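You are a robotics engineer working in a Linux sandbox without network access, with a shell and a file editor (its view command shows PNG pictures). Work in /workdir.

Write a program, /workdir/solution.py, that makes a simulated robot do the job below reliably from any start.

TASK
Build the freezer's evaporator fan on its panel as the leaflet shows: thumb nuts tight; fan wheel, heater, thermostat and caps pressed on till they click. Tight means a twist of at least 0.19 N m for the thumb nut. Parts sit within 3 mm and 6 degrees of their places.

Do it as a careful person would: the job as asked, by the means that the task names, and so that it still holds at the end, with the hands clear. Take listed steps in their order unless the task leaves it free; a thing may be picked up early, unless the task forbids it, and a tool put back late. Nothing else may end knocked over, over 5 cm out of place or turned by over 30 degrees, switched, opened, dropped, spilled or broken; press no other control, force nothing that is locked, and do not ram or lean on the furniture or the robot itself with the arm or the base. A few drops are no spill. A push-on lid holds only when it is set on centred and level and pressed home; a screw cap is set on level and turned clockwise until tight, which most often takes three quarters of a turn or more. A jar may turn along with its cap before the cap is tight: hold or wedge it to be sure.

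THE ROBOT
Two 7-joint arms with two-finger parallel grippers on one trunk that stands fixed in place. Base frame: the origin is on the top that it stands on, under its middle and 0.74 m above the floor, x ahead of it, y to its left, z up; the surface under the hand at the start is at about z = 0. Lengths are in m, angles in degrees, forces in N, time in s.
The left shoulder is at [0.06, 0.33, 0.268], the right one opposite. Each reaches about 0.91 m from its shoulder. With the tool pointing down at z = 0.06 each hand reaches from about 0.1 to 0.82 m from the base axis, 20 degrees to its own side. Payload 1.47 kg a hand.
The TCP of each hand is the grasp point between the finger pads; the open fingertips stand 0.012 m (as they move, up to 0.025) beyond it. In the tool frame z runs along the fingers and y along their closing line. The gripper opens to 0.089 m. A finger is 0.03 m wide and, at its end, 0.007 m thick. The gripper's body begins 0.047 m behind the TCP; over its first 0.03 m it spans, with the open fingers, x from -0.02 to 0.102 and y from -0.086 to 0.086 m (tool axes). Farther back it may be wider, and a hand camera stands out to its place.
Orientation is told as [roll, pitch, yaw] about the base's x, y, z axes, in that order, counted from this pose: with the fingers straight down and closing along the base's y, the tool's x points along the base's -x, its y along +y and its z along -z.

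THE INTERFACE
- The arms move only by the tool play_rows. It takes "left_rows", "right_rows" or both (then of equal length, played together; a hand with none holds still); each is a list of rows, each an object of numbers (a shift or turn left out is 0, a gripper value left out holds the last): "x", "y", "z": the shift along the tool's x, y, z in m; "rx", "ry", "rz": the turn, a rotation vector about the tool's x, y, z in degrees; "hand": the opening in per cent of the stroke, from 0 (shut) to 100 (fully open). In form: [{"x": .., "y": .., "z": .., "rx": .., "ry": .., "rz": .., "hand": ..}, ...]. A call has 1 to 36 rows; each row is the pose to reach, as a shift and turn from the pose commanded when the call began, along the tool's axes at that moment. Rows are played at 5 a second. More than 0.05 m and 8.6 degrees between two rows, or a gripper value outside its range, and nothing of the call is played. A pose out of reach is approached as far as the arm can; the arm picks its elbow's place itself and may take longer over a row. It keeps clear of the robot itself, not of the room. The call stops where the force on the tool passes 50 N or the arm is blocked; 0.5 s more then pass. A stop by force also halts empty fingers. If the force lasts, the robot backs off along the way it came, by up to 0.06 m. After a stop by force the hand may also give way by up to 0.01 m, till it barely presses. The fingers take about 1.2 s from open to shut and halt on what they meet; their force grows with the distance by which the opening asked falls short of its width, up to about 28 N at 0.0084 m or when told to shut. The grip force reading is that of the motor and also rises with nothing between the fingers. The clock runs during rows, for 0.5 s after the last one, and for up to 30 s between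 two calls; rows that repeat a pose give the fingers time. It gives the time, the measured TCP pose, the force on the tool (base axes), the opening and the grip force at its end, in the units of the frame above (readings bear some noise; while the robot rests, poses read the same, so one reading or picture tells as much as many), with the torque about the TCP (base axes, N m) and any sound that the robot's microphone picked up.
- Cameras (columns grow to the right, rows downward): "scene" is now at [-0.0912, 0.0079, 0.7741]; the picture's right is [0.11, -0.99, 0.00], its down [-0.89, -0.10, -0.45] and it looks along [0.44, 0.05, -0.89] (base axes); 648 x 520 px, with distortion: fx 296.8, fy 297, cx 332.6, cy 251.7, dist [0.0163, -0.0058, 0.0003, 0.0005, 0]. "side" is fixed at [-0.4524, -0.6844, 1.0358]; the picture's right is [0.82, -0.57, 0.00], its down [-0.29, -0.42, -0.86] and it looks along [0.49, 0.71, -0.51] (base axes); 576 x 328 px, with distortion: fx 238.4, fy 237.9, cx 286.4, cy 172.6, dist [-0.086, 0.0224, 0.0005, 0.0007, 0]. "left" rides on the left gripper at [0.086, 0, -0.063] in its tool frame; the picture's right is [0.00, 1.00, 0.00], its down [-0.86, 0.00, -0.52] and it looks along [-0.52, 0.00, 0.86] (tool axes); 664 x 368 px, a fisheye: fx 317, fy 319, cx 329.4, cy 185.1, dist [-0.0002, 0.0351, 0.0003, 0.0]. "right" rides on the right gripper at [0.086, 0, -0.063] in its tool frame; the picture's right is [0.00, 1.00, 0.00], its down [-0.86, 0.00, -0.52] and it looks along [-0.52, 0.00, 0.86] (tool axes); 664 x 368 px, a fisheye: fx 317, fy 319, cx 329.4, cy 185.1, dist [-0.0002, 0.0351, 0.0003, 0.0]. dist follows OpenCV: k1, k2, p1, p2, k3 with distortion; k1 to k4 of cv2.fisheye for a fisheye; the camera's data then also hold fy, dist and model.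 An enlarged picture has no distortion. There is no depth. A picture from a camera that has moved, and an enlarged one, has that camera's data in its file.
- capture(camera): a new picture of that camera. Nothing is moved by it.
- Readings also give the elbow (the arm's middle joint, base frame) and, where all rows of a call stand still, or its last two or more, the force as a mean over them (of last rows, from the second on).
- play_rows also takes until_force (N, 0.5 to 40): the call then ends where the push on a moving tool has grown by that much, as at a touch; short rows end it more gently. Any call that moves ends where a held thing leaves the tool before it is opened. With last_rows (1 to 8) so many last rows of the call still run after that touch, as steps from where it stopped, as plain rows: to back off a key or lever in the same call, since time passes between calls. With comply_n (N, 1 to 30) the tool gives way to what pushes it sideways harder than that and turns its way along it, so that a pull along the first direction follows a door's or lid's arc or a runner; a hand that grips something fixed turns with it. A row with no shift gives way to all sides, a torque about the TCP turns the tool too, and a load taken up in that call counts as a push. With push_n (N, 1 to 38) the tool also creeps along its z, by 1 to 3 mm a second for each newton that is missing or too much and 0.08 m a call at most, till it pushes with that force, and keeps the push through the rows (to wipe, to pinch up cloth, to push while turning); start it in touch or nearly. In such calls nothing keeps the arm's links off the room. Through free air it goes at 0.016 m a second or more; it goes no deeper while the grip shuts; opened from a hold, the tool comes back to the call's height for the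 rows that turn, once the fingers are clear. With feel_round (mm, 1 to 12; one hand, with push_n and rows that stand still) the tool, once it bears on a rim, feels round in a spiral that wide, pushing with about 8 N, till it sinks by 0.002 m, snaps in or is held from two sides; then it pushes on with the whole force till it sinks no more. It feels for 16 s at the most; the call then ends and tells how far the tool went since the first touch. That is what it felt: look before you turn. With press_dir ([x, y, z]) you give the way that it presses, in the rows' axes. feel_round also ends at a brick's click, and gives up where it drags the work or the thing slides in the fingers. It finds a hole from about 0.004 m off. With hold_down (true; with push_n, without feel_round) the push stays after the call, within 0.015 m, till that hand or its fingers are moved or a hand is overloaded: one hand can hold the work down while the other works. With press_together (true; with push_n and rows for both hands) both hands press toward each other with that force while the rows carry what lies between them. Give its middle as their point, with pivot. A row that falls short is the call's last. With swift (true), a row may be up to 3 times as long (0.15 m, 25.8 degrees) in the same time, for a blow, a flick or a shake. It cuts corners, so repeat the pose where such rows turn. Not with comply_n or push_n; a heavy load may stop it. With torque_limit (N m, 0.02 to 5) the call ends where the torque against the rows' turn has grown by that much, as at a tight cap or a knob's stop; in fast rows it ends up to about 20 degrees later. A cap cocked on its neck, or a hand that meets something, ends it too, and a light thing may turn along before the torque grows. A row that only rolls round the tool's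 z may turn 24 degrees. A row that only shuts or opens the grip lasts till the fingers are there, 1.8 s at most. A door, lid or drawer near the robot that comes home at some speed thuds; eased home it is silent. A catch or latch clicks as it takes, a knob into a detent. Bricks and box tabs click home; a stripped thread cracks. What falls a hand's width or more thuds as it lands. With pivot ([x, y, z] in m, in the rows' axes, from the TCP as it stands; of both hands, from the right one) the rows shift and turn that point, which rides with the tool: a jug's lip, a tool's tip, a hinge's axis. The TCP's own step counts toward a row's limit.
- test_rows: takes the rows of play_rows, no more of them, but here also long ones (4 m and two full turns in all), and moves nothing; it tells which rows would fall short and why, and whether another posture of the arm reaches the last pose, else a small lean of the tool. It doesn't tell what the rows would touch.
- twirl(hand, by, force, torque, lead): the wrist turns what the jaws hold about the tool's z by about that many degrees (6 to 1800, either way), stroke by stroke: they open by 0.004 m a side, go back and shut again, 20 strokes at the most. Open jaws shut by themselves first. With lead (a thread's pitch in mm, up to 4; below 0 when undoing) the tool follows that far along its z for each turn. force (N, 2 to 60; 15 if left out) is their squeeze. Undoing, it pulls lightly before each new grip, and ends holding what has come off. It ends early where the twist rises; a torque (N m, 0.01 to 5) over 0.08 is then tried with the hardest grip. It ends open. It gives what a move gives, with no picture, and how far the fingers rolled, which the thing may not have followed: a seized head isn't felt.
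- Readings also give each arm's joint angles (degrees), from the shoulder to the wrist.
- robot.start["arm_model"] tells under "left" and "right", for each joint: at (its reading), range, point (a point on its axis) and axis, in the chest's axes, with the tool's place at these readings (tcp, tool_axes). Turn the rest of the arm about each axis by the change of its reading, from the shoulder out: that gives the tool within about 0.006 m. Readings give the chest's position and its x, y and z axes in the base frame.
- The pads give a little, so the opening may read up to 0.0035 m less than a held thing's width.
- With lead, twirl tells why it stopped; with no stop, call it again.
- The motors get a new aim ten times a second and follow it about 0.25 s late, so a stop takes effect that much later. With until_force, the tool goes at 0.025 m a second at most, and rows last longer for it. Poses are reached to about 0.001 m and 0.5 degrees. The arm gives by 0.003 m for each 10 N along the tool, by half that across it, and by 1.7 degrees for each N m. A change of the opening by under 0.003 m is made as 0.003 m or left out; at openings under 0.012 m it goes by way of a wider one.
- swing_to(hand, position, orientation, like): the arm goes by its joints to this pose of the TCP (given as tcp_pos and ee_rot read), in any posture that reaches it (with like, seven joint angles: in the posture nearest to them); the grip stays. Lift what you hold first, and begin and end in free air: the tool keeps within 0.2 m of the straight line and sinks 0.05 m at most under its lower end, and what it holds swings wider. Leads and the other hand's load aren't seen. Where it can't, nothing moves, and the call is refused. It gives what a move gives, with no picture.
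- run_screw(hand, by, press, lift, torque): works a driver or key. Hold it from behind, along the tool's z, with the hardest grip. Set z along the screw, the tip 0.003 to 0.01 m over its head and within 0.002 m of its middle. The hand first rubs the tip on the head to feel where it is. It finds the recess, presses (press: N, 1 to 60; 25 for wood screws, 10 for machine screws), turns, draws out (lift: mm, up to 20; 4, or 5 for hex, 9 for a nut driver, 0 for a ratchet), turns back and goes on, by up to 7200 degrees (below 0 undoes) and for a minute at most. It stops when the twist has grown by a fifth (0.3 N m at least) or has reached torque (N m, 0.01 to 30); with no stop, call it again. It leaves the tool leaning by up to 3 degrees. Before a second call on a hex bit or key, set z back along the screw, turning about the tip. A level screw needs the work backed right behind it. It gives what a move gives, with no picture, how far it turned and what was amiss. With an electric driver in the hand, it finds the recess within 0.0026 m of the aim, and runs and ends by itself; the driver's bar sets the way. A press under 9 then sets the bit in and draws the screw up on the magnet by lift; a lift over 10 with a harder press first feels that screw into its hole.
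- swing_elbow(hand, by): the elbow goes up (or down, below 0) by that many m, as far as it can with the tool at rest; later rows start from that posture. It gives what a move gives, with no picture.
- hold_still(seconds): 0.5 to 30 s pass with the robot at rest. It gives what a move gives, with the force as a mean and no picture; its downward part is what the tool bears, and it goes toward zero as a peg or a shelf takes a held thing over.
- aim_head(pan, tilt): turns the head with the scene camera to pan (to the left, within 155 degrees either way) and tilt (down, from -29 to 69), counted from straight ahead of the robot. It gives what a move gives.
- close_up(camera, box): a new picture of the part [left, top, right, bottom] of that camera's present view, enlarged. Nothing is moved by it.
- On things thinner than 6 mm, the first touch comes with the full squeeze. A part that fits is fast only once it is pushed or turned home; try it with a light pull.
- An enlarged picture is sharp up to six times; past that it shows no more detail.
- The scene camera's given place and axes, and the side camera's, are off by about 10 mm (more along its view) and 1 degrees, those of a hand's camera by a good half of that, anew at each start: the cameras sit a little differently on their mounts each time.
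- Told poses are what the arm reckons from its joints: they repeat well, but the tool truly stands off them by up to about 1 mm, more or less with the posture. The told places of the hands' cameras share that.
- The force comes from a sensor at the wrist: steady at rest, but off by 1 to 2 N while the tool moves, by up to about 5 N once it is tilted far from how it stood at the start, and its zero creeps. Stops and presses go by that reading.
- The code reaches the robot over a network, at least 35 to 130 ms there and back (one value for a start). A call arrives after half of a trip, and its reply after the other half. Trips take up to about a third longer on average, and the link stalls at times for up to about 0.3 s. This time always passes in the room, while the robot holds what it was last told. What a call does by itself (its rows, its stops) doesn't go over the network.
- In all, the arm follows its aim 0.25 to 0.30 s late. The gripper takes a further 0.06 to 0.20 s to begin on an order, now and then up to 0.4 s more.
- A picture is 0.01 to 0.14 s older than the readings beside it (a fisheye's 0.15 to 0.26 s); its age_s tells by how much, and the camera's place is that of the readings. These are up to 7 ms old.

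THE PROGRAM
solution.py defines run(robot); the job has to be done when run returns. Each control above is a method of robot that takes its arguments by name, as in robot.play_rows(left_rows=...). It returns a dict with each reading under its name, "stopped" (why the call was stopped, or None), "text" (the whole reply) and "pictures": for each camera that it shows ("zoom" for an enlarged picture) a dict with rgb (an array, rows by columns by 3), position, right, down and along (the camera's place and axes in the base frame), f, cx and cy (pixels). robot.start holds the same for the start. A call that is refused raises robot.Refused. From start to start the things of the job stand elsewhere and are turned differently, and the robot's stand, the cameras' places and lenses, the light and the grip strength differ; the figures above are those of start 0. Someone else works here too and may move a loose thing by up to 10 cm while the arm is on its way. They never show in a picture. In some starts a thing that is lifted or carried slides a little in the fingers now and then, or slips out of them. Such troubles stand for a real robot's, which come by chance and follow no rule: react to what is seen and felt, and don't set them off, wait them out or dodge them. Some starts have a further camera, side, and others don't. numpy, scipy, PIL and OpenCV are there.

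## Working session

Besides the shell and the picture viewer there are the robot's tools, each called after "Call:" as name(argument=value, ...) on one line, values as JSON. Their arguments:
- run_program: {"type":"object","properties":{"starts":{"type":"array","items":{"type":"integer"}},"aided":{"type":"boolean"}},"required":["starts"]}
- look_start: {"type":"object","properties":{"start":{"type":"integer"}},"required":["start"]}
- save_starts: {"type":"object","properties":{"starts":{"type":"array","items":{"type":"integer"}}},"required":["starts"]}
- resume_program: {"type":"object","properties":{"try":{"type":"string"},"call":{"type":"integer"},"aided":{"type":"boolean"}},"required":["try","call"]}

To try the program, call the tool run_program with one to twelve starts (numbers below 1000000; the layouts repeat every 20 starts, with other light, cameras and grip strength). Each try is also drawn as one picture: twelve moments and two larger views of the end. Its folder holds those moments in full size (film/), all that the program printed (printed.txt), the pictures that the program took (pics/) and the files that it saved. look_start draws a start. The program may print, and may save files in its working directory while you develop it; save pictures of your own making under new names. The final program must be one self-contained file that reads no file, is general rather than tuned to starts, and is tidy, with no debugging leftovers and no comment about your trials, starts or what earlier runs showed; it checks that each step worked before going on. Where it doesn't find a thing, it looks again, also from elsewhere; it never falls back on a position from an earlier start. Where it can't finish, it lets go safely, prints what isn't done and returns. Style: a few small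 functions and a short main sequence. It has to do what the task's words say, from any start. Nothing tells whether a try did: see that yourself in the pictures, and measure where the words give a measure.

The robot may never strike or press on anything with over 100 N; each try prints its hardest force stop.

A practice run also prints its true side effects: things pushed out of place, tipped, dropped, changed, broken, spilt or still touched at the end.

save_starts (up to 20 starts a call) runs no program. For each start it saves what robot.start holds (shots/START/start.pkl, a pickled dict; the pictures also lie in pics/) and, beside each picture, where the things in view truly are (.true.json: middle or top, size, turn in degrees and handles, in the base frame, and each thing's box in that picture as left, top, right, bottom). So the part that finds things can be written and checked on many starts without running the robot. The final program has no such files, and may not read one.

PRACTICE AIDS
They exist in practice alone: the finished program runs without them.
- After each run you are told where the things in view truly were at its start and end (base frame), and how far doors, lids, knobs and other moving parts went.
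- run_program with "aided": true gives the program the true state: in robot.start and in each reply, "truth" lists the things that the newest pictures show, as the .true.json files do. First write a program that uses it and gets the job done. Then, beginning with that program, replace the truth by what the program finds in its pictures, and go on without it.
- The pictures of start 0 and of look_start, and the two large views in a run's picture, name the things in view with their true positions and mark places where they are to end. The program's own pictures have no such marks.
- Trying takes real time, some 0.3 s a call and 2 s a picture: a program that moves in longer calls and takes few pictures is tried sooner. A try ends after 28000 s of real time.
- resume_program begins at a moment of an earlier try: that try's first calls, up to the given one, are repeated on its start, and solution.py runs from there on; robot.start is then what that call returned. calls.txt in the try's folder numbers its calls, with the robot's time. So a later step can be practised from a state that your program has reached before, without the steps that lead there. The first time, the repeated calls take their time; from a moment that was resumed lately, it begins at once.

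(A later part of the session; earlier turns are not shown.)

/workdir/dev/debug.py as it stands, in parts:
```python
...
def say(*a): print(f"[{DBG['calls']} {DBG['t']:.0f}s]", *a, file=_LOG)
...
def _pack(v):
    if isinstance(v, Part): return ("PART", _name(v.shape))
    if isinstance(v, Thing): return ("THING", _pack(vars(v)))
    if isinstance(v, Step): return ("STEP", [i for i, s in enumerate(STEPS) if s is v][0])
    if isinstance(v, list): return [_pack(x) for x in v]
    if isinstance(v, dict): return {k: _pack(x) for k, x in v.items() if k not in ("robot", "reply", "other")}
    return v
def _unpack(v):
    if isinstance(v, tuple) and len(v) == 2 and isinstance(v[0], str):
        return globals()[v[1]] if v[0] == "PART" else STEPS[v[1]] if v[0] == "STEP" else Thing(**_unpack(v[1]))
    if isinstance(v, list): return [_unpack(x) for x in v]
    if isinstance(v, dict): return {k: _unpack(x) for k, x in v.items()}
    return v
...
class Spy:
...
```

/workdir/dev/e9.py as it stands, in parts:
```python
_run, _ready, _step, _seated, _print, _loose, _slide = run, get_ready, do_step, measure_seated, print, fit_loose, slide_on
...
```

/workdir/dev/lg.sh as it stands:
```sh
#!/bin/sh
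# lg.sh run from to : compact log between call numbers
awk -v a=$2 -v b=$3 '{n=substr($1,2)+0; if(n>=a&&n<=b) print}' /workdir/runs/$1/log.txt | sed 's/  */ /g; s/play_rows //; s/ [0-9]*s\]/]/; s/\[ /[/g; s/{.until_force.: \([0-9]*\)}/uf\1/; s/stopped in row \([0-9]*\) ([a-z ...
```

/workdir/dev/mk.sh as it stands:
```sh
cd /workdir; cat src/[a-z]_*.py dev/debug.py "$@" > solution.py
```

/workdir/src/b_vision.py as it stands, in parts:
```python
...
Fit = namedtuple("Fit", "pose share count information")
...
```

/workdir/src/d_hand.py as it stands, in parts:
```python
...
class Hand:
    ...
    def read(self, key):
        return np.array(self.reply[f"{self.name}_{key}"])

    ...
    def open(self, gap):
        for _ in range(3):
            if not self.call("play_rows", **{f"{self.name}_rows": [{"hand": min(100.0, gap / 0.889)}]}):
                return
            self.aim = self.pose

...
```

Call:
run_program(starts=[0,1,2,4,5,6])

```text
start 0: the program crashed; ended at 105 s after 38 calls; force stops 0; side effects: fan spacer is still touched; picture: runs/025_start0/film.png
truly, at the start (base frame, m): fan panel middle [0.262, 0.03, 0.073], turned 167.0 degrees; motor bush middle [0.341, 0.46, 0.011], turned -89.0 degrees; motor bush middle [0.343, 0.402, 0.011], turned -89.0 degrees; fan motor middle [0.379, 0.318, 0.053], turned -89.0 degrees; long spacer middle [0.401, 0.463, 0.032], turned -89.0 degrees; long spacer middle [0.403, 0.408, 0.032], turned -89.0 degrees; motor strap middle [0.234, 0.339, 0.009], turned -89.0 degrees; fan guard middle [0.426, -0.24, 0.012], turned -90.0 degrees; red grommet middle [0.41, -0.338, 0.01], turned 13.0 degrees; red grommet middle [0.311, -0.341, 0.01], turned -90.0 degrees; red grommet middle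 [0.238, -0.292, 0.01], turned 40.0 degrees; red grommet middle [0.249, -0.36, 0.01], turned 146.0 degrees; thumb nut middle [0.283, 0.455, 0.011], turned -89.0 degrees; thumb nut middle [0.227, 0.454, 0.011], turned -89.0 degrees; evaporator fan wheel middle [0.27, -0.214, 0.019], turned -90.0 degrees; push cap middle [0.288, 0.37, 0.014], turned -89.0 degrees
truly, at the end (base frame, m): fan panel middle [0.262, 0.03, 0.073], turned 167.0 degrees; motor bush middle [0.341, 0.46, 0.011], turned -89.0 degrees; motor bush middle [0.343, 0.402, 0.011], turned -89.0 degrees; fan motor middle [0.379, 0.318, 0.053], turned -89.0 degrees; long spacer middle [0.36, 0.006, 0.215], turned -102.0 degrees; long spacer middle [0.403, 0.408, 0.032], turned -89.0 degrees; motor strap middle [0.234, 0.339, 0.009], turned -89.0 degrees; fan guard middle [0.426, -0.24, 0.012], turned -90.0 degrees; red grommet middle [0.41, -0.338, 0.01], turned 13.0 degrees; red grommet middle [0.311, -0.341, 0.01], turned -90.0 degrees; red grommet middle [0.238, -0.292, 0.01], turned 40.0 degrees; red grommet middle [0.249, -0.36, 0.01], turned 146.0 degrees; thumb nut middle [0.283, 0.455, 0.011], turned -89.0 degrees; thumb nut middle [0.227, 0.454, 0.011], turned -89.0 degrees; evaporator fan wheel middle [0.27, -0.214, 0.019], turned -90.0 degrees; push cap middle [0.288, 0.37, 0.014], turned -89.0 degrees
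Traceback (most recent call last):
  File "solution.py", line 1226, in run
    try: _run(Spy(robot))
         ~~~~^^^^^^^^^^^^
  File "solution.py", line 1098, in run
    do_step(hands, bench, step)
    ~~~~~~~^^^^^^^^^^^^^^^^^^^^
  File "solution.py", line 1210, in do_step
    say("=====", k, step.part.name); keep(k); _step(hands, bench, step)
                                              ~~~~~^^^^^^^^^^^^^^^^^^^^
  File "solution.py", line 1076, in do_step
    return put_on(hand, bench, step)
  File "solution.py", line 1015, in put_on
    seat = line_up(hand, bench, step)
  File "solution.py", line 937, in line_up
    measure_panel(hand, bench, rough)
    ~~~~~~~~~~~~~^^^^^^^^^^^^^^^^^^^^
  File "solution.py", line 897, in measure_panel
    view, held = hand.look(), [(hand.part.shape, hand.pose @ hand.held)] if hand.part else []
                 ~~~~~~~~~^^
  File "solution.py", line 1133, in look
    _flush(); v = _look(self, *a, **k); DBG["n"] += 1
    ~~~~~~^^
  File "solution.py", line 1129, in _flush
    pickle.dump(dict(png=cv2.imencode(".jpg", raw, [1, 97])[1], lens=v.lens, camera=v.camera, tool=v.tool, gap=v.gap, state=v.state), open(f"v{v.tag}.pkl", "wb"))
    ~~~~~~~~~~~^^^^^^^^^^^^^^^^^^^^^^^^^^^^^^^^^^^^^^^^^^^^^^^^^^^^^^^^^^^^^^^^^^^^^^^^^^^^^^^^^^^^^^^^^^^^^^^^^^^^^^^^^^^^^^^^^^^^^^^^^^^^^^^^^^^^^^^^^^^^^^^^^^^
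_pickle.PicklingError: Can't pickle <class '<run_path>.Fit'>: import of module '<run_path>' failed

During handling of the above exception, another exception occurred:

Traceback (most recent call last):
  File "solution.py", line 1227, in run
    finally: _flush(); say("END", f"cpu {time.process_time():.0f}")
             ~~~~~~^^
  File "solution.py", line 1129, in _flush
    pickle.dump(dict(png=cv2.imencode(".jpg", raw, [1, 97])[1], lens=v.lens, camera=v.camera, tool=v.tool, gap=v.gap, state=v.state), open(f"v{v.tag}.pkl", "wb"))
    ~~~~~~~~~~~^^^^^^^^^^^^^^^^^^^^^^^^^^^^^^^^^^^^^^^^^^^^^^^^^^^^^^^^^^^^^^^^^^^^^^^^^^^^^^^^^^^^^^^^^^^^^^^^^^^^^^^^^^^^^^^^^^^^^^^^^^^^^^^^^^^^^^^^^^^^^^^^^^^
_pickle.PicklingError: Can't pickle <class '<run_path>.Fit'>: import of module '<run_path>' failed

start 1: the program crashed; ended at 103 s after 38 calls; force stops 0; side effects: fan spacer is still touched; picture: runs/025_start1/film.png
truly, at the start (base frame, m): fan panel middle [0.266, 0.055, 0.073], turned 13.0 degrees; motor bush middle [0.375, 0.446, 0.011], turned -90.0 degrees; motor bush middle [0.375, 0.388, 0.011], turned -90.0 degrees; fan motor middle [0.41, 0.303, 0.053], turned -90.0 degrees; long spacer middle [0.435, 0.449, 0.032], turned -90.0 degrees; long spacer middle [0.435, 0.394, 0.032], turned -90.0 degrees; motor strap middle [0.266, 0.327, 0.009], turned -90.0 degrees; fan guard middle [0.426, -0.24, 0.012], turned -90.0 degrees; red grommet middle [0.31, -0.384, 0.01], turned 134.0 degrees; red grommet middle [0.334, -0.336, 0.01], turned 144.0 degrees; red grommet middle [0.259, -0.298, 0.01], turned -132.0 degrees; red grommet middle [0.307, -0.3, 0.01], turned -101.0 degrees; thumb nut middle [0.317, 0.443, 0.011], turned -90.0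 degrees; thumb nut middle [0.261, 0.442, 0.011], turned -90.0 degrees; evaporator fan wheel middle [0.27, -0.214, 0.019], turned -90.0 degrees; push cap middle [0.32, 0.358, 0.014], turned -90.0 degrees
truly, at the end (base frame, m): fan panel middle [0.266, 0.055, 0.073], turned 13.0 degrees; motor bush middle [0.375, 0.446, 0.011], turned -90.0 degrees; motor bush middle [0.375, 0.388, 0.011], turned -90.0 degrees; fan motor middle [0.41, 0.303, 0.053], turned -90.0 degrees; long spacer middle [0.435, 0.449, 0.032], turned -90.0 degrees; long spacer middle [0.167, 0.032, 0.215], turned 164.0 degrees; motor strap middle [0.266, 0.327, 0.009], turned -90.0 degrees; fan guard middle [0.426, -0.24, 0.012], turned -90.0 degrees; red grommet middle [0.31, -0.384, 0.01], turned 134.0 degrees; red grommet middle [0.334, -0.336, 0.01], turned 144.0 degrees; red grommet middle [0.259, -0.298, 0.01], turned -132.0 degrees; red grommet middle [0.307, -0.3, 0.01], turned -101.0 degrees; thumb nut middle [0.317, 0.443, 0.011], turned -90.0 degrees; thumb nut middle [0.261, 0.442, 0.011], turned -90.0 degrees; evaporator fan wheel middle [0.27, -0.214, 0.019], turned -90.0 degrees; push cap middle [0.32, 0.358, 0.014], turned -90.0 degrees
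Traceback (most recent call last):
  File "solution.py", line 1226, in run
    try: _run(Spy(robot))
         ~~~~^^^^^^^^^^^^
  File "solution.py", line 1098, in run
    do_step(hands, bench, step)
    ~~~~~~~^^^^^^^^^^^^^^^^^^^^
  File "solution.py", line 1210, in do_step
    say("=====", k, step.part.name); keep(k); _step(hands, bench, step)
                                              ~~~~~^^^^^^^^^^^^^^^^^^^^
  File "solution.py", line 1076, in do_step
    return put_on(hand, bench, step)
  File "solution.py", line 1015, in put_on
    seat = line_up(hand, bench, step)
  File "solution.py", line 937, in line_up
    measure_panel(hand, bench, rough)
    ~~~~~~~~~~~~~^^^^^^^^^^^^^^^^^^^^
  File "solution.py", line 897, in measure_panel
    view, held = hand.look(), [(hand.part.shape, hand.pose @ hand.held)] if hand.part else []
                 ~~~~~~~~~^^
  File "solution.py", line 1133, in look
    _flush(); v = _look(self, *a, **k); DBG["n"] += 1
    ~~~~~~^^
  File "solution.py", line 1129, in _flush
    pickle.dump(dict(png=cv2.imencode(".jpg", raw, [1, 97])[1], lens=v.lens, camera=v.camera, tool=v.tool, gap=v.gap, state=v.state), open(f"v{v.tag}.pkl", "wb"))
    ~~~~~~~~~~~^^^^^^^^^^^^^^^^^^^^^^^^^^^^^^^^^^^^^^^^^^^^^^^^^^^^^^^^^^^^^^^^^^^^^^^^^^^^^^^^^^^^^^^^^^^^^^^^^^^^^^^^^^^^^^^^^^^^^^^^^^^^^^^^^^^^^^^^^^^^^^^^^^^
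_pickle.PicklingError: Can't pickle <class '<run_path>.Fit'>: import of module '<run_path>' failed

During handling of the above exception, another exception occurred:

Traceback (most recent call last):
  File "solution.py", line 1227, in run
    finally: _flush(); say("END", f"cpu {time.process_time():.0f}")
             ~~~~~~^^
  File "solution.py", line 1129, in _flush
    pickle.dump(dict(png=cv2.imencode(".jpg", raw, [1, 97])[1], lens=v.lens, camera=v.camera, tool=v.tool, gap=v.gap, state=v.state), open(f"v{v.tag}.pkl", "wb"))
    ~~~~~~~~~~~^^^^^^^^^^^^^^^^^^^^^^^^^^^^^^^^^^^^^^^^^^^^^^^^^^^^^^^^^^^^^^^^^^^^^^^^^^^^^^^^^^^^^^^^^^^^^^^^^^^^^^^^^^^^^^^^^^^^^^^^^^^^^^^^^^^^^^^^^^^^^^^^^^^
_pickle.PicklingError: Can't pickle <class '<run_path>.Fit'>: import of module '<run_path>' failed

start 2: the program crashed; ended at 101 s after 38 calls; force stops 0; side effects: fan spacer is still touched; picture: runs/025_start2/film.png
truly, at the start (base frame, m): fan panel middle [0.232, 0.028, 0.073], turned -170.0 degrees; motor bush middle [0.363, 0.401, 0.011], turned -101.0 degrees; motor bush middle [0.352, 0.344, 0.011], turned -101.0 degrees; fan motor middle [0.37, 0.255, 0.053], turned -101.0 degrees; long spacer middle [0.423, 0.392, 0.032], turned -101.0 degrees; long spacer middle [0.412, 0.338, 0.032], turned -101.0 degrees; motor strap middle [0.233, 0.306, 0.009], turned -101.0 degrees; fan guard middle [0.426, -0.24, 0.012], turned -90.0 degrees; red grommet middle [0.294, -0.334, 0.01], turned -153.0 degrees; red grommet middle [0.319, -0.397, 0.01], turned -119.0 degrees; red grommet middle [0.374, -0.338, 0.01], turned -23.0 degrees; red grommet middle [0.279, -0.389, 0.01], turned -7.0 degrees; thumb nut middle [0.306, 0.409, 0.011], turned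 -101.0 degrees; thumb nut middle [0.251, 0.42, 0.011], turned -101.0 degrees; evaporator fan wheel middle [0.27, -0.214, 0.019], turned -90.0 degrees; push cap middle [0.293, 0.325, 0.014], turned -101.0 degrees
truly, at the end (base frame, m): fan panel middle [0.232, 0.028, 0.073], turned -170.0 degrees; motor bush middle [0.363, 0.401, 0.011], turned -101.0 degrees; motor bush middle [0.352, 0.344, 0.011], turned -101.0 degrees; fan motor middle [0.37, 0.255, 0.053], turned -101.0 degrees; long spacer middle [0.332, 0.047, 0.215], turned 119.0 degrees; long spacer middle [0.412, 0.338, 0.032], turned -101.0 degrees; motor strap middle [0.233, 0.306, 0.009], turned -101.0 degrees; fan guard middle [0.426, -0.24, 0.012], turned -90.0 degrees; red grommet middle [0.294, -0.334, 0.01], turned -153.0 degrees; red grommet middle [0.319, -0.397, 0.01], turned -119.0 degrees; red grommet middle [0.374, -0.338, 0.01], turned -23.0 degrees; red grommet middle [0.279, -0.389, 0.01], turned -7.0 degrees; thumb nut middle [0.306, 0.409, 0.011], turned -101.0 degrees; thumb nut middle [0.251, 0.42, 0.011], turned -101.0 degrees; evaporator fan wheel middle [0.27, -0.214, 0.019], turned -90.0 degrees; push cap middle [0.293, 0.325, 0.014], turned -101.0 degrees
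Traceback (most recent call last):
  File "solution.py", line 1226, in run
    try: _run(Spy(robot))
         ~~~~^^^^^^^^^^^^
  File "solution.py", line 1098, in run
    do_step(hands, bench, step)
    ~~~~~~~^^^^^^^^^^^^^^^^^^^^
  File "solution.py", line 1210, in do_step
    say("=====", k, step.part.name); keep(k); _step(hands, bench, step)
                                              ~~~~~^^^^^^^^^^^^^^^^^^^^
  File "solution.py", line 1076, in do_step
    return put_on(hand, bench, step)
  File "solution.py", line 1015, in put_on
    seat = line_up(hand, bench, step)
  File "solution.py", line 937, in line_up
    measure_panel(hand, bench, rough)
    ~~~~~~~~~~~~~^^^^^^^^^^^^^^^^^^^^
  File "solution.py", line 897, in measure_panel
    view, held = hand.look(), [(hand.part.shape, hand.pose @ hand.held)] if hand.part else []
                 ~~~~~~~~~^^
  File "solution.py", line 1133, in look
    _flush(); v = _look(self, *a, **k); DBG["n"] += 1
    ~~~~~~^^
  File "solution.py", line 1129, in _flush
    pickle.dump(dict(png=cv2.imencode(".jpg", raw, [1, 97])[1], lens=v.lens, camera=v.camera, tool=v.tool, gap=v.gap, state=v.state), open(f"v{v.tag}.pkl", "wb"))
    ~~~~~~~~~~~^^^^^^^^^^^^^^^^^^^^^^^^^^^^^^^^^^^^^^^^^^^^^^^^^^^^^^^^^^^^^^^^^^^^^^^^^^^^^^^^^^^^^^^^^^^^^^^^^^^^^^^^^^^^^^^^^^^^^^^^^^^^^^^^^^^^^^^^^^^^^^^^^^^
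_pickle.PicklingError: Can't pickle <class '<run_path>.Fit'>: import of module '<run_path>' failed

During handling of the above exception, another exception occurred:

Traceback (most recent call last):
  File "solution.py", line 1227, in run
    finally: _flush(); say("END", f"cpu {time.process_time():.0f}")
             ~~~~~~^^
  File "solution.py", line 1129, in _flush
    pickle.dump(dict(png=cv2.imencode(".jpg", raw, [1, 97])[1], lens=v.lens, camera=v.camera, tool=v.tool, gap=v.gap, state=v.state), open(f"v{v.tag}.pkl", "wb"))
    ~~~~~~~~~~~^^^^^^^^^^^^^^^^^^^^^^^^^^^^^^^^^^^^^^^^^^^^^^^^^^^^^^^^^^^^^^^^^^^^^^^^^^^^^^^^^^^^^^^^^^^^^^^^^^^^^^^^^^^^^^^^^^^^^^^^^^^^^^^^^^^^^^^^^^^^^^^^^^^
_pickle.PicklingError: Can't pickle <class '<run_path>.Fit'>: import of module '<run_path>' failed

start 4: the program crashed; ended at 101 s after 38 calls; force stops 0; side effects: fan spacer is still touched; picture: runs/025_start4/film.png
truly, at the start (base frame, m): fan panel middle [0.384, 0.032, 0.073], turned -78.0 degrees; motor bush middle [0.325, 0.436, 0.011], turned -90.0 degrees; motor bush middle [0.325, 0.378, 0.011], turned -90.0 degrees; fan motor middle [0.359, 0.294, 0.053], turned -90.0 degrees; long spacer middle [0.385, 0.439, 0.032], turned -90.0 degrees; long spacer middle [0.385, 0.384, 0.032], turned -90.0 degrees; motor strap middle [0.215, 0.318, 0.009], turned -90.0 degrees; fan guard middle [0.426, -0.24, 0.012], turned -90.0 degrees; red grommet middle [0.308, -0.38, 0.01], turned 131.0 degrees; red grommet middle [0.396, -0.347, 0.01], turned 144.0 degrees; red grommet middle [0.238, -0.317, 0.01], turned 81.0 degrees; red grommet middle [0.271, -0.341, 0.01], turned -90.0 degrees; thumb nut middle [0.267, 0.433, 0.011], turned -90.0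 degrees; thumb nut middle [0.211, 0.433, 0.011], turned -90.0 degrees; evaporator fan wheel middle [0.27, -0.214, 0.019], turned -90.0 degrees; push cap middle [0.27, 0.348, 0.014], turned -90.0 degrees
truly, at the end (base frame, m): fan panel middle [0.384, 0.032, 0.073], turned -78.0 degrees; motor bush middle [0.325, 0.436, 0.011], turned -90.0 degrees; motor bush middle [0.325, 0.378, 0.011], turned -90.0 degrees; fan motor middle [0.359, 0.294, 0.053], turned -90.0 degrees; long spacer middle [0.385, 0.439, 0.032], turned -90.0 degrees; long spacer middle [0.363, 0.131, 0.216], turned -138.0 degrees; motor strap middle [0.215, 0.318, 0.009], turned -90.0 degrees; fan guard middle [0.426, -0.24, 0.012], turned -90.0 degrees; red grommet middle [0.308, -0.38, 0.01], turned 131.0 degrees; red grommet middle [0.396, -0.347, 0.01], turned 144.0 degrees; red grommet middle [0.238, -0.317, 0.01], turned 81.0 degrees; red grommet middle [0.271, -0.341, 0.01], turned -90.0 degrees; thumb nut middle [0.267, 0.433, 0.011], turned -90.0 degrees; thumb nut middle [0.211, 0.433, 0.011], turned -90.0 degrees; evaporator fan wheel middle [0.27, -0.214, 0.019], turned -90.0 degrees; push cap middle [0.27, 0.348, 0.014], turned -90.0 degrees
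Traceback (most recent call last):
  File "solution.py", line 1226, in run
    try: _run(Spy(robot))
         ~~~~^^^^^^^^^^^^
  File "solution.py", line 1098, in run
    do_step(hands, bench, step)
    ~~~~~~~^^^^^^^^^^^^^^^^^^^^
  File "solution.py", line 1210, in do_step
    say("=====", k, step.part.name); keep(k); _step(hands, bench, step)
                                              ~~~~~^^^^^^^^^^^^^^^^^^^^
  File "solution.py", line 1076, in do_step
    return put_on(hand, bench, step)
  File "solution.py", line 1015, in put_on
    seat = line_up(hand, bench, step)
  File "solution.py", line 937, in line_up
    measure_panel(hand, bench, rough)
    ~~~~~~~~~~~~~^^^^^^^^^^^^^^^^^^^^
  File "solution.py", line 897, in measure_panel
    view, held = hand.look(), [(hand.part.shape, hand.pose @ hand.held)] if hand.part else []
                 ~~~~~~~~~^^
  File "solution.py", line 1133, in look
    _flush(); v = _look(self, *a, **k); DBG["n"] += 1
    ~~~~~~^^
  File "solution.py", line 1129, in _flush
    pickle.dump(dict(png=cv2.imencode(".jpg", raw, [1, 97])[1], lens=v.lens, camera=v.camera, tool=v.tool, gap=v.gap, state=v.state), open(f"v{v.tag}.pkl", "wb"))
    ~~~~~~~~~~~^^^^^^^^^^^^^^^^^^^^^^^^^^^^^^^^^^^^^^^^^^^^^^^^^^^^^^^^^^^^^^^^^^^^^^^^^^^^^^^^^^^^^^^^^^^^^^^^^^^^^^^^^^^^^^^^^^^^^^^^^^^^^^^^^^^^^^^^^^^^^^^^^^^
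_pickle.PicklingError: Can't pickle <class '<run_path>.Fit'>: import of module '<run_path>' failed

During handling of the above exception, another exception occurred:

Traceback (most recent call last):
  File "solution.py", line 1227, in run
    finally: _flush(); say("END", f"cpu {time.process_time():.0f}")
             ~~~~~~^^
  File "solution.py", line 1129, in _flush
    pickle.dump(dict(png=cv2.imencode(".jpg", raw, [1, 97])[1], lens=v.lens, camera=v.camera, tool=v.tool, gap=v.gap, state=v.state), open(f"v{v.tag}.pkl", "wb"))
    ~~~~~~~~~~~^^^^^^^^^^^^^^^^^^^^^^^^^^^^^^^^^^^^^^^^^^^^^^^^^^^^^^^^^^^^^^^^^^^^^^^^^^^^^^^^^^^^^^^^^^^^^^^^^^^^^^^^^^^^^^^^^^^^^^^^^^^^^^^^^^^^^^^^^^^^^^^^^^^
_pickle.PicklingError: Can't pickle <class '<run_path>.Fit'>: import of module '<run_path>' failed

start 5: the program crashed; ended at 106 s after 38 calls; force stops 0; side effects: fan spacer is still touched; picture: runs/025_start5/film.png
truly, at the start (base frame, m): fan panel middle [0.356, 0.07, 0.073], turned -176.0 degrees; motor bush middle [0.343, 0.432, 0.011], turned -84.0 degrees; motor bush middle [0.349, 0.374, 0.011], turned -84.0 degrees; fan motor middle [0.391, 0.293, 0.053], turned -84.0 degrees; long spacer middle [0.403, 0.44, 0.032], turned -84.0 degrees; long spacer middle [0.408, 0.385, 0.032], turned -84.0 degrees; motor strap middle [0.245, 0.304, 0.009], turned -84.0 degrees; fan guard middle [0.426, -0.24, 0.012], turned -90.0 degrees; red grommet middle [0.277, -0.288, 0.01], turned 59.0 degrees; red grommet middle [0.237, -0.339, 0.01], turned 177.0 degrees; red grommet middle [0.368, -0.345, 0.01], turned 121.0 degrees; red grommet middle [0.271, -0.341, 0.01], turned -90.0 degrees; thumb nut middle [0.286, 0.423, 0.011], turned -84.0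 degrees; thumb nut middle [0.23, 0.418, 0.011], turned -84.0 degrees; evaporator fan wheel middle [0.27, -0.214, 0.019], turned -90.0 degrees; push cap middle [0.297, 0.339, 0.014], turned -84.0 degrees
truly, at the end (base frame, m): fan panel middle [0.356, 0.07, 0.073], turned -176.0 degrees; motor bush middle [0.343, 0.432, 0.011], turned -84.0 degrees; motor bush middle [0.349, 0.374, 0.011], turned -84.0 degrees; fan motor middle [0.391, 0.293, 0.053], turned -84.0 degrees; long spacer middle [0.457, 0.077, 0.215], turned 120.0 degrees; long spacer middle [0.408, 0.385, 0.032], turned -84.0 degrees; motor strap middle [0.245, 0.304, 0.009], turned -84.0 degrees; fan guard middle [0.426, -0.24, 0.012], turned -90.0 degrees; red grommet middle [0.277, -0.288, 0.01], turned 59.0 degrees; red grommet middle [0.237, -0.339, 0.01], turned 177.0 degrees; red grommet middle [0.368, -0.345, 0.01], turned 121.0 degrees; red grommet middle [0.271, -0.341, 0.01], turned -90.0 degrees; thumb nut middle [0.286, 0.423, 0.011], turned -84.0 degrees; thumb nut middle [0.23, 0.418, 0.011], turned -84.0 degrees; evaporator fan wheel middle [0.27, -0.214, 0.019], turned -90.0 degrees; push cap middle [0.297, 0.339, 0.014], turned -84.0 degrees
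Traceback (most recent call last):
  File "solution.py", line 1226, in run
    try: _run(Spy(robot))
         ~~~~^^^^^^^^^^^^
  File "solution.py", line 1098, in run
    do_step(hands, bench, step)
    ~~~~~~~^^^^^^^^^^^^^^^^^^^^
  File "solution.py", line 1210, in do_step
    say("=====", k, step.part.name); keep(k); _step(hands, bench, step)
                                              ~~~~~^^^^^^^^^^^^^^^^^^^^
  File "solution.py", line 1076, in do_step
    return put_on(hand, bench, step)
  File "solution.py", line 1015, in put_on
    seat = line_up(hand, bench, step)
  File "solution.py", line 937, in line_up
    measure_panel(hand, bench, rough)
    ~~~~~~~~~~~~~^^^^^^^^^^^^^^^^^^^^
  File "solution.py", line 897, in measure_panel
    view, held = hand.look(), [(hand.part.shape, hand.pose @ hand.held)] if hand.part else []
                 ~~~~~~~~~^^
  File "solution.py", line 1133, in look
    _flush(); v = _look(self, *a, **k); DBG["n"] += 1
    ~~~~~~^^
  File "solution.py", line 1129, in _flush
    pickle.dump(dict(png=cv2.imencode(".jpg", raw, [1, 97])[1], lens=v.lens, camera=v.camera, tool=v.tool, gap=v.gap, state=v.state), open(f"v{v.tag}.pkl", "wb"))
    ~~~~~~~~~~~^^^^^^^^^^^^^^^^^^^^^^^^^^^^^^^^^^^^^^^^^^^^^^^^^^^^^^^^^^^^^^^^^^^^^^^^^^^^^^^^^^^^^^^^^^^^^^^^^^^^^^^^^^^^^^^^^^^^^^^^^^^^^^^^^^^^^^^^^^^^^^^^^^^
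_pickle.PicklingError: Can't pickle <class '<run_path>.Fit'>: import of module '<run_path>' failed

During handling of the above exception, another exception occurred:

Traceback (most recent call last):
  File "solution.py", line 1227, in run
    finally: _flush(); say("END", f"cpu {time.process_time():.0f}")
             ~~~~~~^^
  File "solution.py", line 1129, in _flush
    pickle.dump(dict(png=cv2.imencode(".jpg", raw, [1, 97])[1], lens=v.lens, camera=v.camera, tool=v.tool, gap=v.gap, state=v.state), open(f"v{v.tag}.pkl", "wb"))
    ~~~~~~~~~~~^^^^^^^^^^^^^^^^^^^^^^^^^^^^^^^^^^^^^^^^^^^^^^^^^^^^^^^^^^^^^^^^^^^^^^^^^^^^^^^^^^^^^^^^^^^^^^^^^^^^^^^^^^^^^^^^^^^^^^^^^^^^^^^^^^^^^^^^^^^^^^^^^^^
_pickle.PicklingError: Can't pickle <class '<run_path>.Fit'>: import of module '<run_path>' failed

start 6: the program crashed; ended at 103 s after 38 calls; force stops 0; side effects: fan spacer is still touched; picture: runs/025_start6/film.png
truly, at the start (base frame, m): fan panel middle [0.326, 0.041, 0.073], turned 153.0 degrees; motor bush middle [0.384, 0.438, 0.011], turned -98.0 degrees; motor bush middle [0.376, 0.38, 0.011], turned -98.0 degrees; fan motor middle [0.397, 0.291, 0.053], turned -98.0 degrees; long spacer middle [0.444, 0.431, 0.032], turned -98.0 degrees; long spacer middle [0.436, 0.376, 0.032], turned -98.0 degrees; motor strap middle [0.258, 0.337, 0.009], turned -98.0 degrees; fan guard middle [0.424, -0.224, 0.012], turned -90.0 degrees; red grommet middle [0.347, -0.321, 0.01], turned 125.0 degrees; red grommet middle [0.314, -0.359, 0.01], turned -103.0 degrees; red grommet middle [0.326, -0.272, 0.01], turned -76.0 degrees; red grommet middle [0.398, -0.326, 0.01], turned 19.0 degrees; thumb nut middle [0.326, 0.443, 0.011], turned -98.0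 degrees; thumb nut middle [0.271, 0.451, 0.011], turned -98.0 degrees; evaporator fan wheel middle [0.268, -0.197, 0.019], turned -90.0 degrees; push cap middle [0.317, 0.359, 0.014], turned -98.0 degrees
truly, at the end (base frame, m): fan panel middle [0.326, 0.041, 0.073], turned 153.0 degrees; motor bush middle [0.384, 0.438, 0.011], turned -98.0 degrees; motor bush middle [0.376, 0.38, 0.011], turned -98.0 degrees; fan motor middle [0.397, 0.291, 0.053], turned -98.0 degrees; long spacer middle [0.444, 0.431, 0.032], turned -98.0 degrees; long spacer middle [0.415, -0.005, 0.215], turned 144.0 degrees; motor strap middle [0.258, 0.337, 0.009], turned -98.0 degrees; fan guard middle [0.424, -0.224, 0.012], turned -90.0 degrees; red grommet middle [0.347, -0.321, 0.01], turned 125.0 degrees; red grommet middle [0.314, -0.359, 0.01], turned -103.0 degrees; red grommet middle [0.326, -0.272, 0.01], turned -76.0 degrees; red grommet middle [0.398, -0.326, 0.01], turned 19.0 degrees; thumb nut middle [0.326, 0.443, 0.011], turned -98.0 degrees; thumb nut middle [0.271, 0.451, 0.011], turned -98.0 degrees; evaporator fan wheel middle [0.268, -0.197, 0.019], turned -90.0 degrees; push cap middle [0.317, 0.359, 0.014], turned -98.0 degrees
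Traceback (most recent call last):
  File "solution.py", line 1226, in run
    try: _run(Spy(robot))
         ~~~~^^^^^^^^^^^^
  File "solution.py", line 1098, in run
    do_step(hands, bench, step)
    ~~~~~~~^^^^^^^^^^^^^^^^^^^^
  File "solution.py", line 1210, in do_step
    say("=====", k, step.part.name); keep(k); _step(hands, bench, step)
                                              ~~~~~^^^^^^^^^^^^^^^^^^^^
  File "solution.py", line 1076, in do_step
    return put_on(hand, bench, step)
  File "solution.py", line 1015, in put_on
    seat = line_up(hand, bench, step)
  File "solution.py", line 937, in line_up
    measure_panel(hand, bench, rough)
    ~~~~~~~~~~~~~^^^^^^^^^^^^^^^^^^^^
  File "solution.py", line 897, in measure_panel
    view, held = hand.look(), [(hand.part.shape, hand.pose @ hand.held)] if hand.part else []
                 ~~~~~~~~~^^
  File "solution.py", line 1133, in look
    _flush(); v = _look(self, *a, **k); DBG["n"] += 1
    ~~~~~~^^
  File "solution.py", line 1129, in _flush
    pickle.dump(dict(png=cv2.imencode(".jpg", raw, [1, 97])[1], lens=v.lens, camera=v.camera, tool=v.tool, gap=v.gap, state=v.state), open(f"v{v.tag}.pkl", "wb"))
    ~~~~~~~~~~~^^^^^^^^^^^^^^^^^^^^^^^^^^^^^^^^^^^^^^^^^^^^^^^^^^^^^^^^^^^^^^^^^^^^^^^^^^^^^^^^^^^^^^^^^^^^^^^^^^^^^^^^^^^^^^^^^^^^^^^^^^^^^^^^^^^^^^^^^^^^^^^^^^^
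_pickle.PicklingError: Can't pickle <class '<run_path>.Fit'>: import of module '<run_path>' failed

During handling of the above exception, another exception occurred:

Traceback (most recent call last):
  File "solution.py", line 1227, in run
    finally: _flush(); say("END", f"cpu {time.process_time():.0f}")
             ~~~~~~^^
  File "solution.py", line 1129, in _flush
    pickle.dump(dict(png=cv2.imencode(".jpg", raw, [1, 97])[1], lens=v.lens, camera=v.camera, tool=v.tool, gap=v.gap, state=v.state), open(f"v{v.tag}.pkl", "wb"))
    ~~~~~~~~~~~^^^^^^^^^^^^^^^^^^^^^^^^^^^^^^^^^^^^^^^^^^^^^^^^^^^^^^^^^^^^^^^^^^^^^^^^^^^^^^^^^^^^^^^^^^^^^^^^^^^^^^^^^^^^^^^^^^^^^^^^^^^^^^^^^^^^^^^^^^^^^^^^^^^
_pickle.PicklingError: Can't pickle <class '<run_path>.Fit'>: import of module '<run_path>' failed
```

```bash
cd /workdir; python3 - <<'EOF'
f='dev/debug.py'
s=open(f).read()
s=s.replace('''    if isinstance(v, Part): return ("PART"''','''    if isinstance(v, Fit): return ("FIT", list(v))
    if isinstance(v, Part): return ("PART"''')
s=s.replace('''        return globals()[v[1]] if v[0] == "PART"''','''        return Fit(*v[1]) if v[0] == "FIT" else globals()[v[1]] if v[0] == "PART"''')
open(f,'w').write(s)
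f='dev/e9.py'
s=open(f).read()
s=s.replace('''    try: _run(Spy(robot))
''','''    try: _run(Spy(robot))
    except Exception as e:
        import traceback; say("CRASH", traceback.format_exc()); _print("CRASH", repr(e)[:150])
''')
open(f,'w').write(s)
EOF
sh dev/mk.sh dev/e9.py; rm -rf runs/025*
```

```text
(no output)
```

Call:
run_program(starts=[0,1,4,5])

```text
start 0: the program ran to its end; ended at 284 s after 169 calls; force stops 0; side effects: none; picture: runs/026_start0/film.png
truly, at the start (base frame, m): fan panel middle [0.262, 0.03, 0.073], turned 167.0 degrees; motor bush middle [0.341, 0.46, 0.011], turned -89.0 degrees; motor bush middle [0.343, 0.402, 0.011], turned -89.0 degrees; fan motor middle [0.379, 0.318, 0.053], turned -89.0 degrees; long spacer middle [0.401, 0.463, 0.032], turned -89.0 degrees; long spacer middle [0.403, 0.408, 0.032], turned -89.0 degrees; motor strap middle [0.234, 0.339, 0.009], turned -89.0 degrees; fan guard middle [0.426, -0.24, 0.012], turned -90.0 degrees; red grommet middle [0.41, -0.338, 0.01], turned 13.0 degrees; red grommet middle [0.311, -0.341, 0.01], turned -90.0 degrees; red grommet middle [0.238, -0.292, 0.01], turned 40.0 degrees; red grommet middle [0.249, -0.36, 0.01], turned 146.0 degrees; thumb nut middle [0.283, 0.455, 0.011], turned -89.0 degrees; thumb nut middle [0.227, 0.454, 0.011], turned -89.0 degrees; evaporator fan wheel middle [0.27, -0.214, 0.019], turned -90.0 degrees; push cap middle [0.288, 0.37, 0.014], turned -89.0 degrees
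truly, at the end (base frame, m): fan panel middle [0.262, 0.03, 0.073], turned 167.0 degrees; motor bush middle [0.313, 0.018, 0.036], turned -134.0 degrees; motor bush middle [0.316, 0.017, 0.022], turned -150.0 degrees; fan motor middle [0.379, 0.317, 0.053], turned -89.0 degrees; long spacer middle [0.271, 0.028, 0.04], turned 168.0 degrees; long spacer middle [0.361, 0.006, 0.04], turned 168.0 degrees; motor strap middle [0.234, 0.339, 0.009], turned -89.0 degrees; fan guard middle [0.426, -0.24, 0.012], turned -90.0 degrees; red grommet middle [0.41, -0.338, 0.01], turned 13.0 degrees; red grommet middle [0.311, -0.341, 0.01], turned -90.0 degrees; red grommet middle [0.238, -0.292, 0.01], turned 40.0 degrees; red grommet middle [0.249, -0.36, 0.01], turned 146.0 degrees; thumb nut middle [0.283, 0.455, 0.011], turned -89.0 degrees; thumb nut middle [0.227, 0.454, 0.011], turned -89.0 degrees; evaporator fan wheel middle [0.27, -0.214, 0.019], turned -90.0 degrees; push cap middle [0.288, 0.37, 0.014], turned -89.0 degrees
[113] bush: the part is not on its seat
[120] bush: the fingers did not get to the part
[142] bush: the part slipped out of the fingers
[168] Stopped: no bush was found. Not put on: bush, motor, bush, strap, thumb nut, thumb nut, fan wheel, thermostat, heater, grommet, grommet, grommet, grommet, guard, cap, cap, cap, cap

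start 1: the program ran to its end; ended at 426 s after 267 calls; force stops 0; side effects: none; picture: runs/026_start1/film.png
truly, at the start (base frame, m): fan panel middle [0.266, 0.055, 0.073], turned 13.0 degrees; motor bush middle [0.375, 0.446, 0.011], turned -90.0 degrees; motor bush middle [0.375, 0.388, 0.011], turned -90.0 degrees; fan motor middle [0.41, 0.303, 0.053], turned -90.0 degrees; long spacer middle [0.435, 0.449, 0.032], turned -90.0 degrees; long spacer middle [0.435, 0.394, 0.032], turned -90.0 degrees; motor strap middle [0.266, 0.327, 0.009], turned -90.0 degrees; fan guard middle [0.426, -0.24, 0.012], turned -90.0 degrees; red grommet middle [0.31, -0.384, 0.01], turned 134.0 degrees; red grommet middle [0.334, -0.336, 0.01], turned 144.0 degrees; red grommet middle [0.259, -0.298, 0.01], turned -132.0 degrees; red grommet middle [0.307, -0.3, 0.01], turned -101.0 degrees; thumb nut middle [0.317, 0.443, 0.011], turned -90.0 degrees; thumb nut middle [0.261, 0.442, 0.011], turned -90.0 degrees; evaporator fan wheel middle [0.27, -0.214, 0.019], turned -90.0 degrees; push cap middle [0.32, 0.358, 0.014], turned -90.0 degrees
truly, at the end (base frame, m): fan panel middle [0.266, 0.055, 0.073], turned 13.0 degrees; motor bush middle [0.375, 0.445, 0.011], turned -93.0 degrees; motor bush middle [0.213, 0.043, 0.019], turned 58.0 degrees; fan motor middle [0.209, 0.056, 0.063], turned 13.0 degrees; long spacer middle [0.256, 0.053, 0.04], turned 160.0 degrees; long spacer middle [0.167, 0.032, 0.04], turned -178.0 degrees; motor strap middle [0.265, 0.328, 0.009], turned -90.0 degrees; fan guard middle [0.426, -0.24, 0.012], turned -90.0 degrees; red grommet middle [0.31, -0.384, 0.01], turned 134.0 degrees; red grommet middle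 [0.334, -0.336, 0.01], turned 144.0 degrees; red grommet middle [0.259, -0.298, 0.01], turned -132.0 degrees; red grommet middle [0.307, -0.3, 0.01], turned -101.0 degrees; thumb nut middle [0.316, 0.443, 0.011], turned -90.0 degrees; thumb nut middle [0.26, 0.443, 0.011], turned -90.0 degrees; evaporator fan wheel middle [0.27, -0.214, 0.019], turned -90.0 degrees; push cap middle [0.32, 0.358, 0.014], turned -90.0 degrees
[181] bush: the fingers missed the part
[193] bush: the fingers missed the part
[205] bush: the fingers missed the part
[217] bush: the fingers missed the part
[229] bush: the fingers missed the part
[241] bush: the fingers missed the part
[253] bush: the fingers missed the part
[265] bush: the fingers missed the part
[266] Stopped: the bush could not be put on. Not put on: bush, strap, thumb nut, thumb nut, fan wheel, thermostat, heater, grommet, grommet, grommet, grommet, guard, cap, cap, cap, cap

start 4: the program ran to its end; ended at 401 s after 256 calls; force stops 0; side effects: none; picture: runs/026_start4/film.png
truly, at the start (base frame, m): fan panel middle [0.384, 0.032, 0.073], turned -78.0 degrees; motor bush middle [0.325, 0.436, 0.011], turned -90.0 degrees; motor bush middle [0.325, 0.378, 0.011], turned -90.0 degrees; fan motor middle [0.359, 0.294, 0.053], turned -90.0 degrees; long spacer middle [0.385, 0.439, 0.032], turned -90.0 degrees; long spacer middle [0.385, 0.384, 0.032], turned -90.0 degrees; motor strap middle [0.215, 0.318, 0.009], turned -90.0 degrees; fan guard middle [0.426, -0.24, 0.012], turned -90.0 degrees; red grommet middle [0.308, -0.38, 0.01], turned 131.0 degrees; red grommet middle [0.396, -0.347, 0.01], turned 144.0 degrees; red grommet middle [0.238, -0.317, 0.01], turned 81.0 degrees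; red grommet middle [0.271, -0.341, 0.01], turned -90.0 degrees; thumb nut middle [0.267, 0.433, 0.011], turned -90.0 degrees; thumb nut middle [0.211, 0.433, 0.011], turned -90.0 degrees; evaporator fan wheel middle [0.27, -0.214, 0.019], turned -90.0 degrees; push cap middle [0.27, 0.348, 0.014], turned -90.0 degrees
truly, at the end (base frame, m): fan panel middle [0.384, 0.032, 0.073], turned -78.0 degrees; motor bush middle [0.325, 0.435, 0.011], turned -93.0 degrees; motor bush middle [0.374, 0.085, 0.019], turned -68.0 degrees; fan motor middle [0.387, 0.088, 0.063], turned -78.0 degrees; long spacer middle [0.364, 0.131, 0.04], turned -139.0 degrees; long spacer middle [0.382, 0.04, 0.04], turned -85.0 degrees; motor strap middle [0.214, 0.318, 0.009], turned -90.0 degrees; fan guard middle [0.426, -0.24, 0.012], turned -90.0 degrees; red grommet middle [0.308, -0.38, 0.01], turned 131.0 degrees; red grommet middle [0.396, -0.347, 0.01], turned 144.0 degrees; red grommet middle [0.238, -0.317, 0.01], turned 81.0 degrees; red grommet middle [0.271, -0.341, 0.01], turned -90.0 degrees; thumb nut middle [0.266, 0.434, 0.011], turned -90.0 degrees; thumb nut middle [0.21, 0.433, 0.011], turned -90.0 degrees; evaporator fan wheel middle [0.27, -0.214, 0.019], turned -90.0 degrees; push cap middle [0.269, 0.349, 0.014], turned -90.0 degrees
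[90] bush: the fingers did not get to the part
[100] bush: the fingers missed the part
[170] bush: the fingers missed the part
[182] bush: the fingers missed the part
[194] bush: the fingers missed the part
[206] bush: the fingers missed the part
[218] bush: the fingers missed the part
[230] bush: the fingers missed the part
[242] bush: the fingers missed the part
[254] bush: the fingers missed the part
[255] Stopped: the bush could not be put on. Not put on: bush, strap, thumb nut, thumb nut, fan wheel, thermostat, heater, grommet, grommet, grommet, grommet, guard, cap, cap, cap, cap

start 5: the program ran to its end; ended at 1297 s after 652 calls; force stops 0; side effects: none; picture: runs/026_start5/film.png
truly, at the start (base frame, m): fan panel middle [0.356, 0.07, 0.073], turned -176.0 degrees; motor bush middle [0.343, 0.432, 0.011], turned -84.0 degrees; motor bush middle [0.349, 0.374, 0.011], turned -84.0 degrees; fan motor middle [0.391, 0.293, 0.053], turned -84.0 degrees; long spacer middle [0.403, 0.44, 0.032], turned -84.0 degrees; long spacer middle [0.408, 0.385, 0.032], turned -84.0 degrees; motor strap middle [0.245, 0.304, 0.009], turned -84.0 degrees; fan guard middle [0.426, -0.24, 0.012], turned -90.0 degrees; red grommet middle [0.277, -0.288, 0.01], turned 59.0 degrees; red grommet middle [0.237, -0.339, 0.01], turned 177.0 degrees; red grommet middle [0.368, -0.345, 0.01], turned 121.0 degrees; red grommet middle [0.271, -0.341, 0.01], turned -90.0 degrees; thumb nut middle [0.286, 0.423, 0.011], turned -84.0 degrees; thumb nut middle [0.23, 0.418, 0.011], turned -84.0 degrees; evaporator fan wheel middle [0.27, -0.214, 0.019], turned -90.0 degrees; push cap middle [0.297, 0.339, 0.014], turned -84.0 degrees
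truly, at the end (base frame, m): fan panel middle [0.356, 0.07, 0.073], turned -176.0 degrees; motor bush middle [0.412, 0.074, 0.061], turned -120.0 degrees; motor bush middle [0.411, 0.074, 0.019], turned -131.0 degrees; fan motor middle [0.413, 0.061, 0.063], turned -176.0 degrees; long spacer middle [0.457, 0.077, 0.04], turned 119.0 degrees; long spacer middle [0.365, 0.071, 0.04], turned -171.0 degrees; motor strap middle [0.411, 0.074, 0.073], turned -176.0 degrees; fan guard middle [0.426, -0.24, 0.012], turned -90.0 degrees; red grommet middle [0.471, 0.142, 0.122], turned -137.0 degrees; red grommet middle [0.352, 0.006, 0.122], turned -57.0 degrees; red grommet middle [0.48, 0.014, 0.122], turned 130.0 degrees; red grommet middle [0.343, 0.133, 0.122], turned -162.0 degrees; thumb nut middle [0.365, 0.07, 0.084], turned 101.0 degrees; thumb nut middle [0.457, 0.077, 0.084], turned -102.0 degrees; evaporator fan wheel middle [0.412, 0.075, 0.108], turned -85.0 degrees; push cap middle [0.296, 0.339, 0.014], turned -84.0 degrees
[402] thermostat: things no longer lie as they did
[477] grommet: the fingers missed the part
[625] grommet: the part slipped out of the fingers
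[651] Stopped: no grommet was found. Not put on: grommet, guard, cap, cap, cap, cap
```

```bash
cd /workdir; dev/lg.sh 026_start1 176 181 150; echo; dev/lg.sh 026_start4 86 100 150; echo;  dev/lg.sh 026_start0 98 113 150
```

```text
[176] [375.8 446. 245.1] [0.0, 0.1, -165.2] F [0.5, -0.2, 0.3] gap 34.7 
[177] [374. 444.5 73.7] [0.0, 0.0, -165.1] F [0.4, 0.0, 0.4] gap 34.7 
[178] fit bush 1.00/353 [374.01 445.06 3.55 -0.01 0.01 -0. ] d [-0.34 0.33 0.63 -0.01 0.01 -0. ]
[179] uf6 [373.7 444.9 34.3] [-0.1, 0.0, -165.1] F [0.1, -0.1, 0.2] gap 34.7 
[180] [373.9 445. 34.4] [-0.1, 0.1, -165.1] F [0.2, -0.1, 0.3] gap 23.0 
[181] [373.9 445. 34.4] [-0.1, 0.1, -165.1] F [0.2, -0.1, 0.2] gap 35.1 
[181] PRINT bush: the fingers missed the part

[88] [324.6 379.7 245.1] [-0.1, -0.1, -135.1] F [0.3, 0.7, 0.2] gap 35.3 
[89] [325.4 379. 75.1] [-0.1, -0.2, -135.2] F [0.4, 0.5, 0.1] gap 35.3 
[90] fit bush 0.03/351 [325.28 379.39 2.83 0. -0.01 0. ] d [-0.15 0.06 -0.49 -0. -0. -0. ]
[90] PRINT bush: the fingers did not get to the part
[91] [325.3 378.8 244.9] [0.0, -0.1, -135.1] F [0.1, 0.3, 0.1] gap 35.3 
[92] swing_to [325.8 437.4 244.9] [0.2, -0.2, -165.1] F [0.3, 0.4, -0.3] gap 35.3 [-21 -38 -1 147 0 71 -7]
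[94] NEW bush 0.87/55 [386.1 345. 3.8] [49. 49. 52.] 97.0
[95] [325.7 437.3 244.9] [0.2, -0.2, -165.0] F [0.3, 0.3, -0.1] gap 35.3 
[96] [324.8 436.9 74.4] [-0.1, -0.1, -165.1] F [0.2, 0.2, 0.1] gap 35.3 
[97] fit bush 1.00/352 [324.65 436.33 3.56 0.01 0.04 -0. ] d [-0. -1.09 0.27 0.01 0.05 0. ]
[98] uf6 [325. 436.5 34.7] [-0.1, 0.0, -165.1] F [0.4, 0.4, 0.0] gap 35.3 
[99] [325. 436.5 34.8] [-0.1, 0.0, -165.1] F [0.4, 0.3, 0.2] gap 22.7 
[100] [325. 436.5 34.7] [-0.1, 0.0, -165.1] F [0.3, 0.4, 0.0] gap 34.7 
[100] PRINT bush: the fingers missed the part

[98] fit bush 0.98/349 [315.76 18.53 214.36 0.14 0.61 -62.9 ] d [-0.12 0.12 -0.04 0.43 0.22 0. ]
[99] fit P 0.75/713 [316.17 17.05 0.33 -0.07 0.1 166.95] d [0.24 -0.02 0.53 -0.04 -0.1 0.03]
[100] [317.6 16.9 77. ] [-0.3, 0.2, 162.3] F [0.5, 0.4, -0.1] gap 23.7 
[101] fit bush 0.98/337 [316.83 17.16 45.6 0.2 0.25 -62.9 ] d [0.06 -0.01 0.11 0.12 0.12 0. ]
[102] fit P 0.86/338 [316.06 17.39 0.17 -0.11 0. 166.94] d [-0.11 0.34 -0.15 0.06 -0.04 -0.01]
[103] uf6 [317.5 17.2 53.7] [-0.3, 0.2, 162.3] F [0.3, 0.3, 0.1] gap 23.7 
[104] fit bush 0.97/147 [316.67 17.57 22.26 0.55 0.38 -62.9 ] d [0.17 0.03 0.22 0.35 -0.07 0. ]
[105] fit P 0.82/237 [315.9 17.33 0.08 0.04 0.02 166.96] d [-0.16 -0.06 -0.09 -0. 0.11 0.03]
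[106] uf6 [317.3 17.1 50.3] [0.2, 0.4, 162.3] F [0.0, 0.0, 0.0] gap 23.7 
[107] uf6 [317.3 16.9 45.3] [0.2, 0.4, 162.3] F [-0.4, 0.0, 1.2] gap 23.7 
[108] uf6 [317.3 16.7 44. ] [0.2, 0.4, 162.3] F [0.6, 0.1, 2.4] gap 23.7 
[109] fit bush 0.70/53 [316.85 15.39 13.53 0.58 -1.97 -62.88] d [0.59 -1.46 1.24 -0.61 -1.87 0.01]
[109] HEIGHT bush 0.21
[110] [317. 17.6 42.2] [0.1, 0.3, 162.3] F [-0.2, 2.6, -0.6] gap 35.1 
[111] [317. 17.2 67.3] [0.2, 0.4, 162.3] F [0.3, 0.4, -0.3] gap 35.1 
[112] fit P 0.73/331 [316. 17.3 0.06 0.03 -0.04 166.92] d [0.1 -0.03 -0.02 0.04 -0.01 -0.04]
[113] fit bush 0.43/141 [315.48 17.09 11.97 -0.93 -2.54 -63.06] d [-0.52 -0.21 -0.09 -2.04 -1.61 -0. ]
[113] PRINT bush: the part is not on its seat
```

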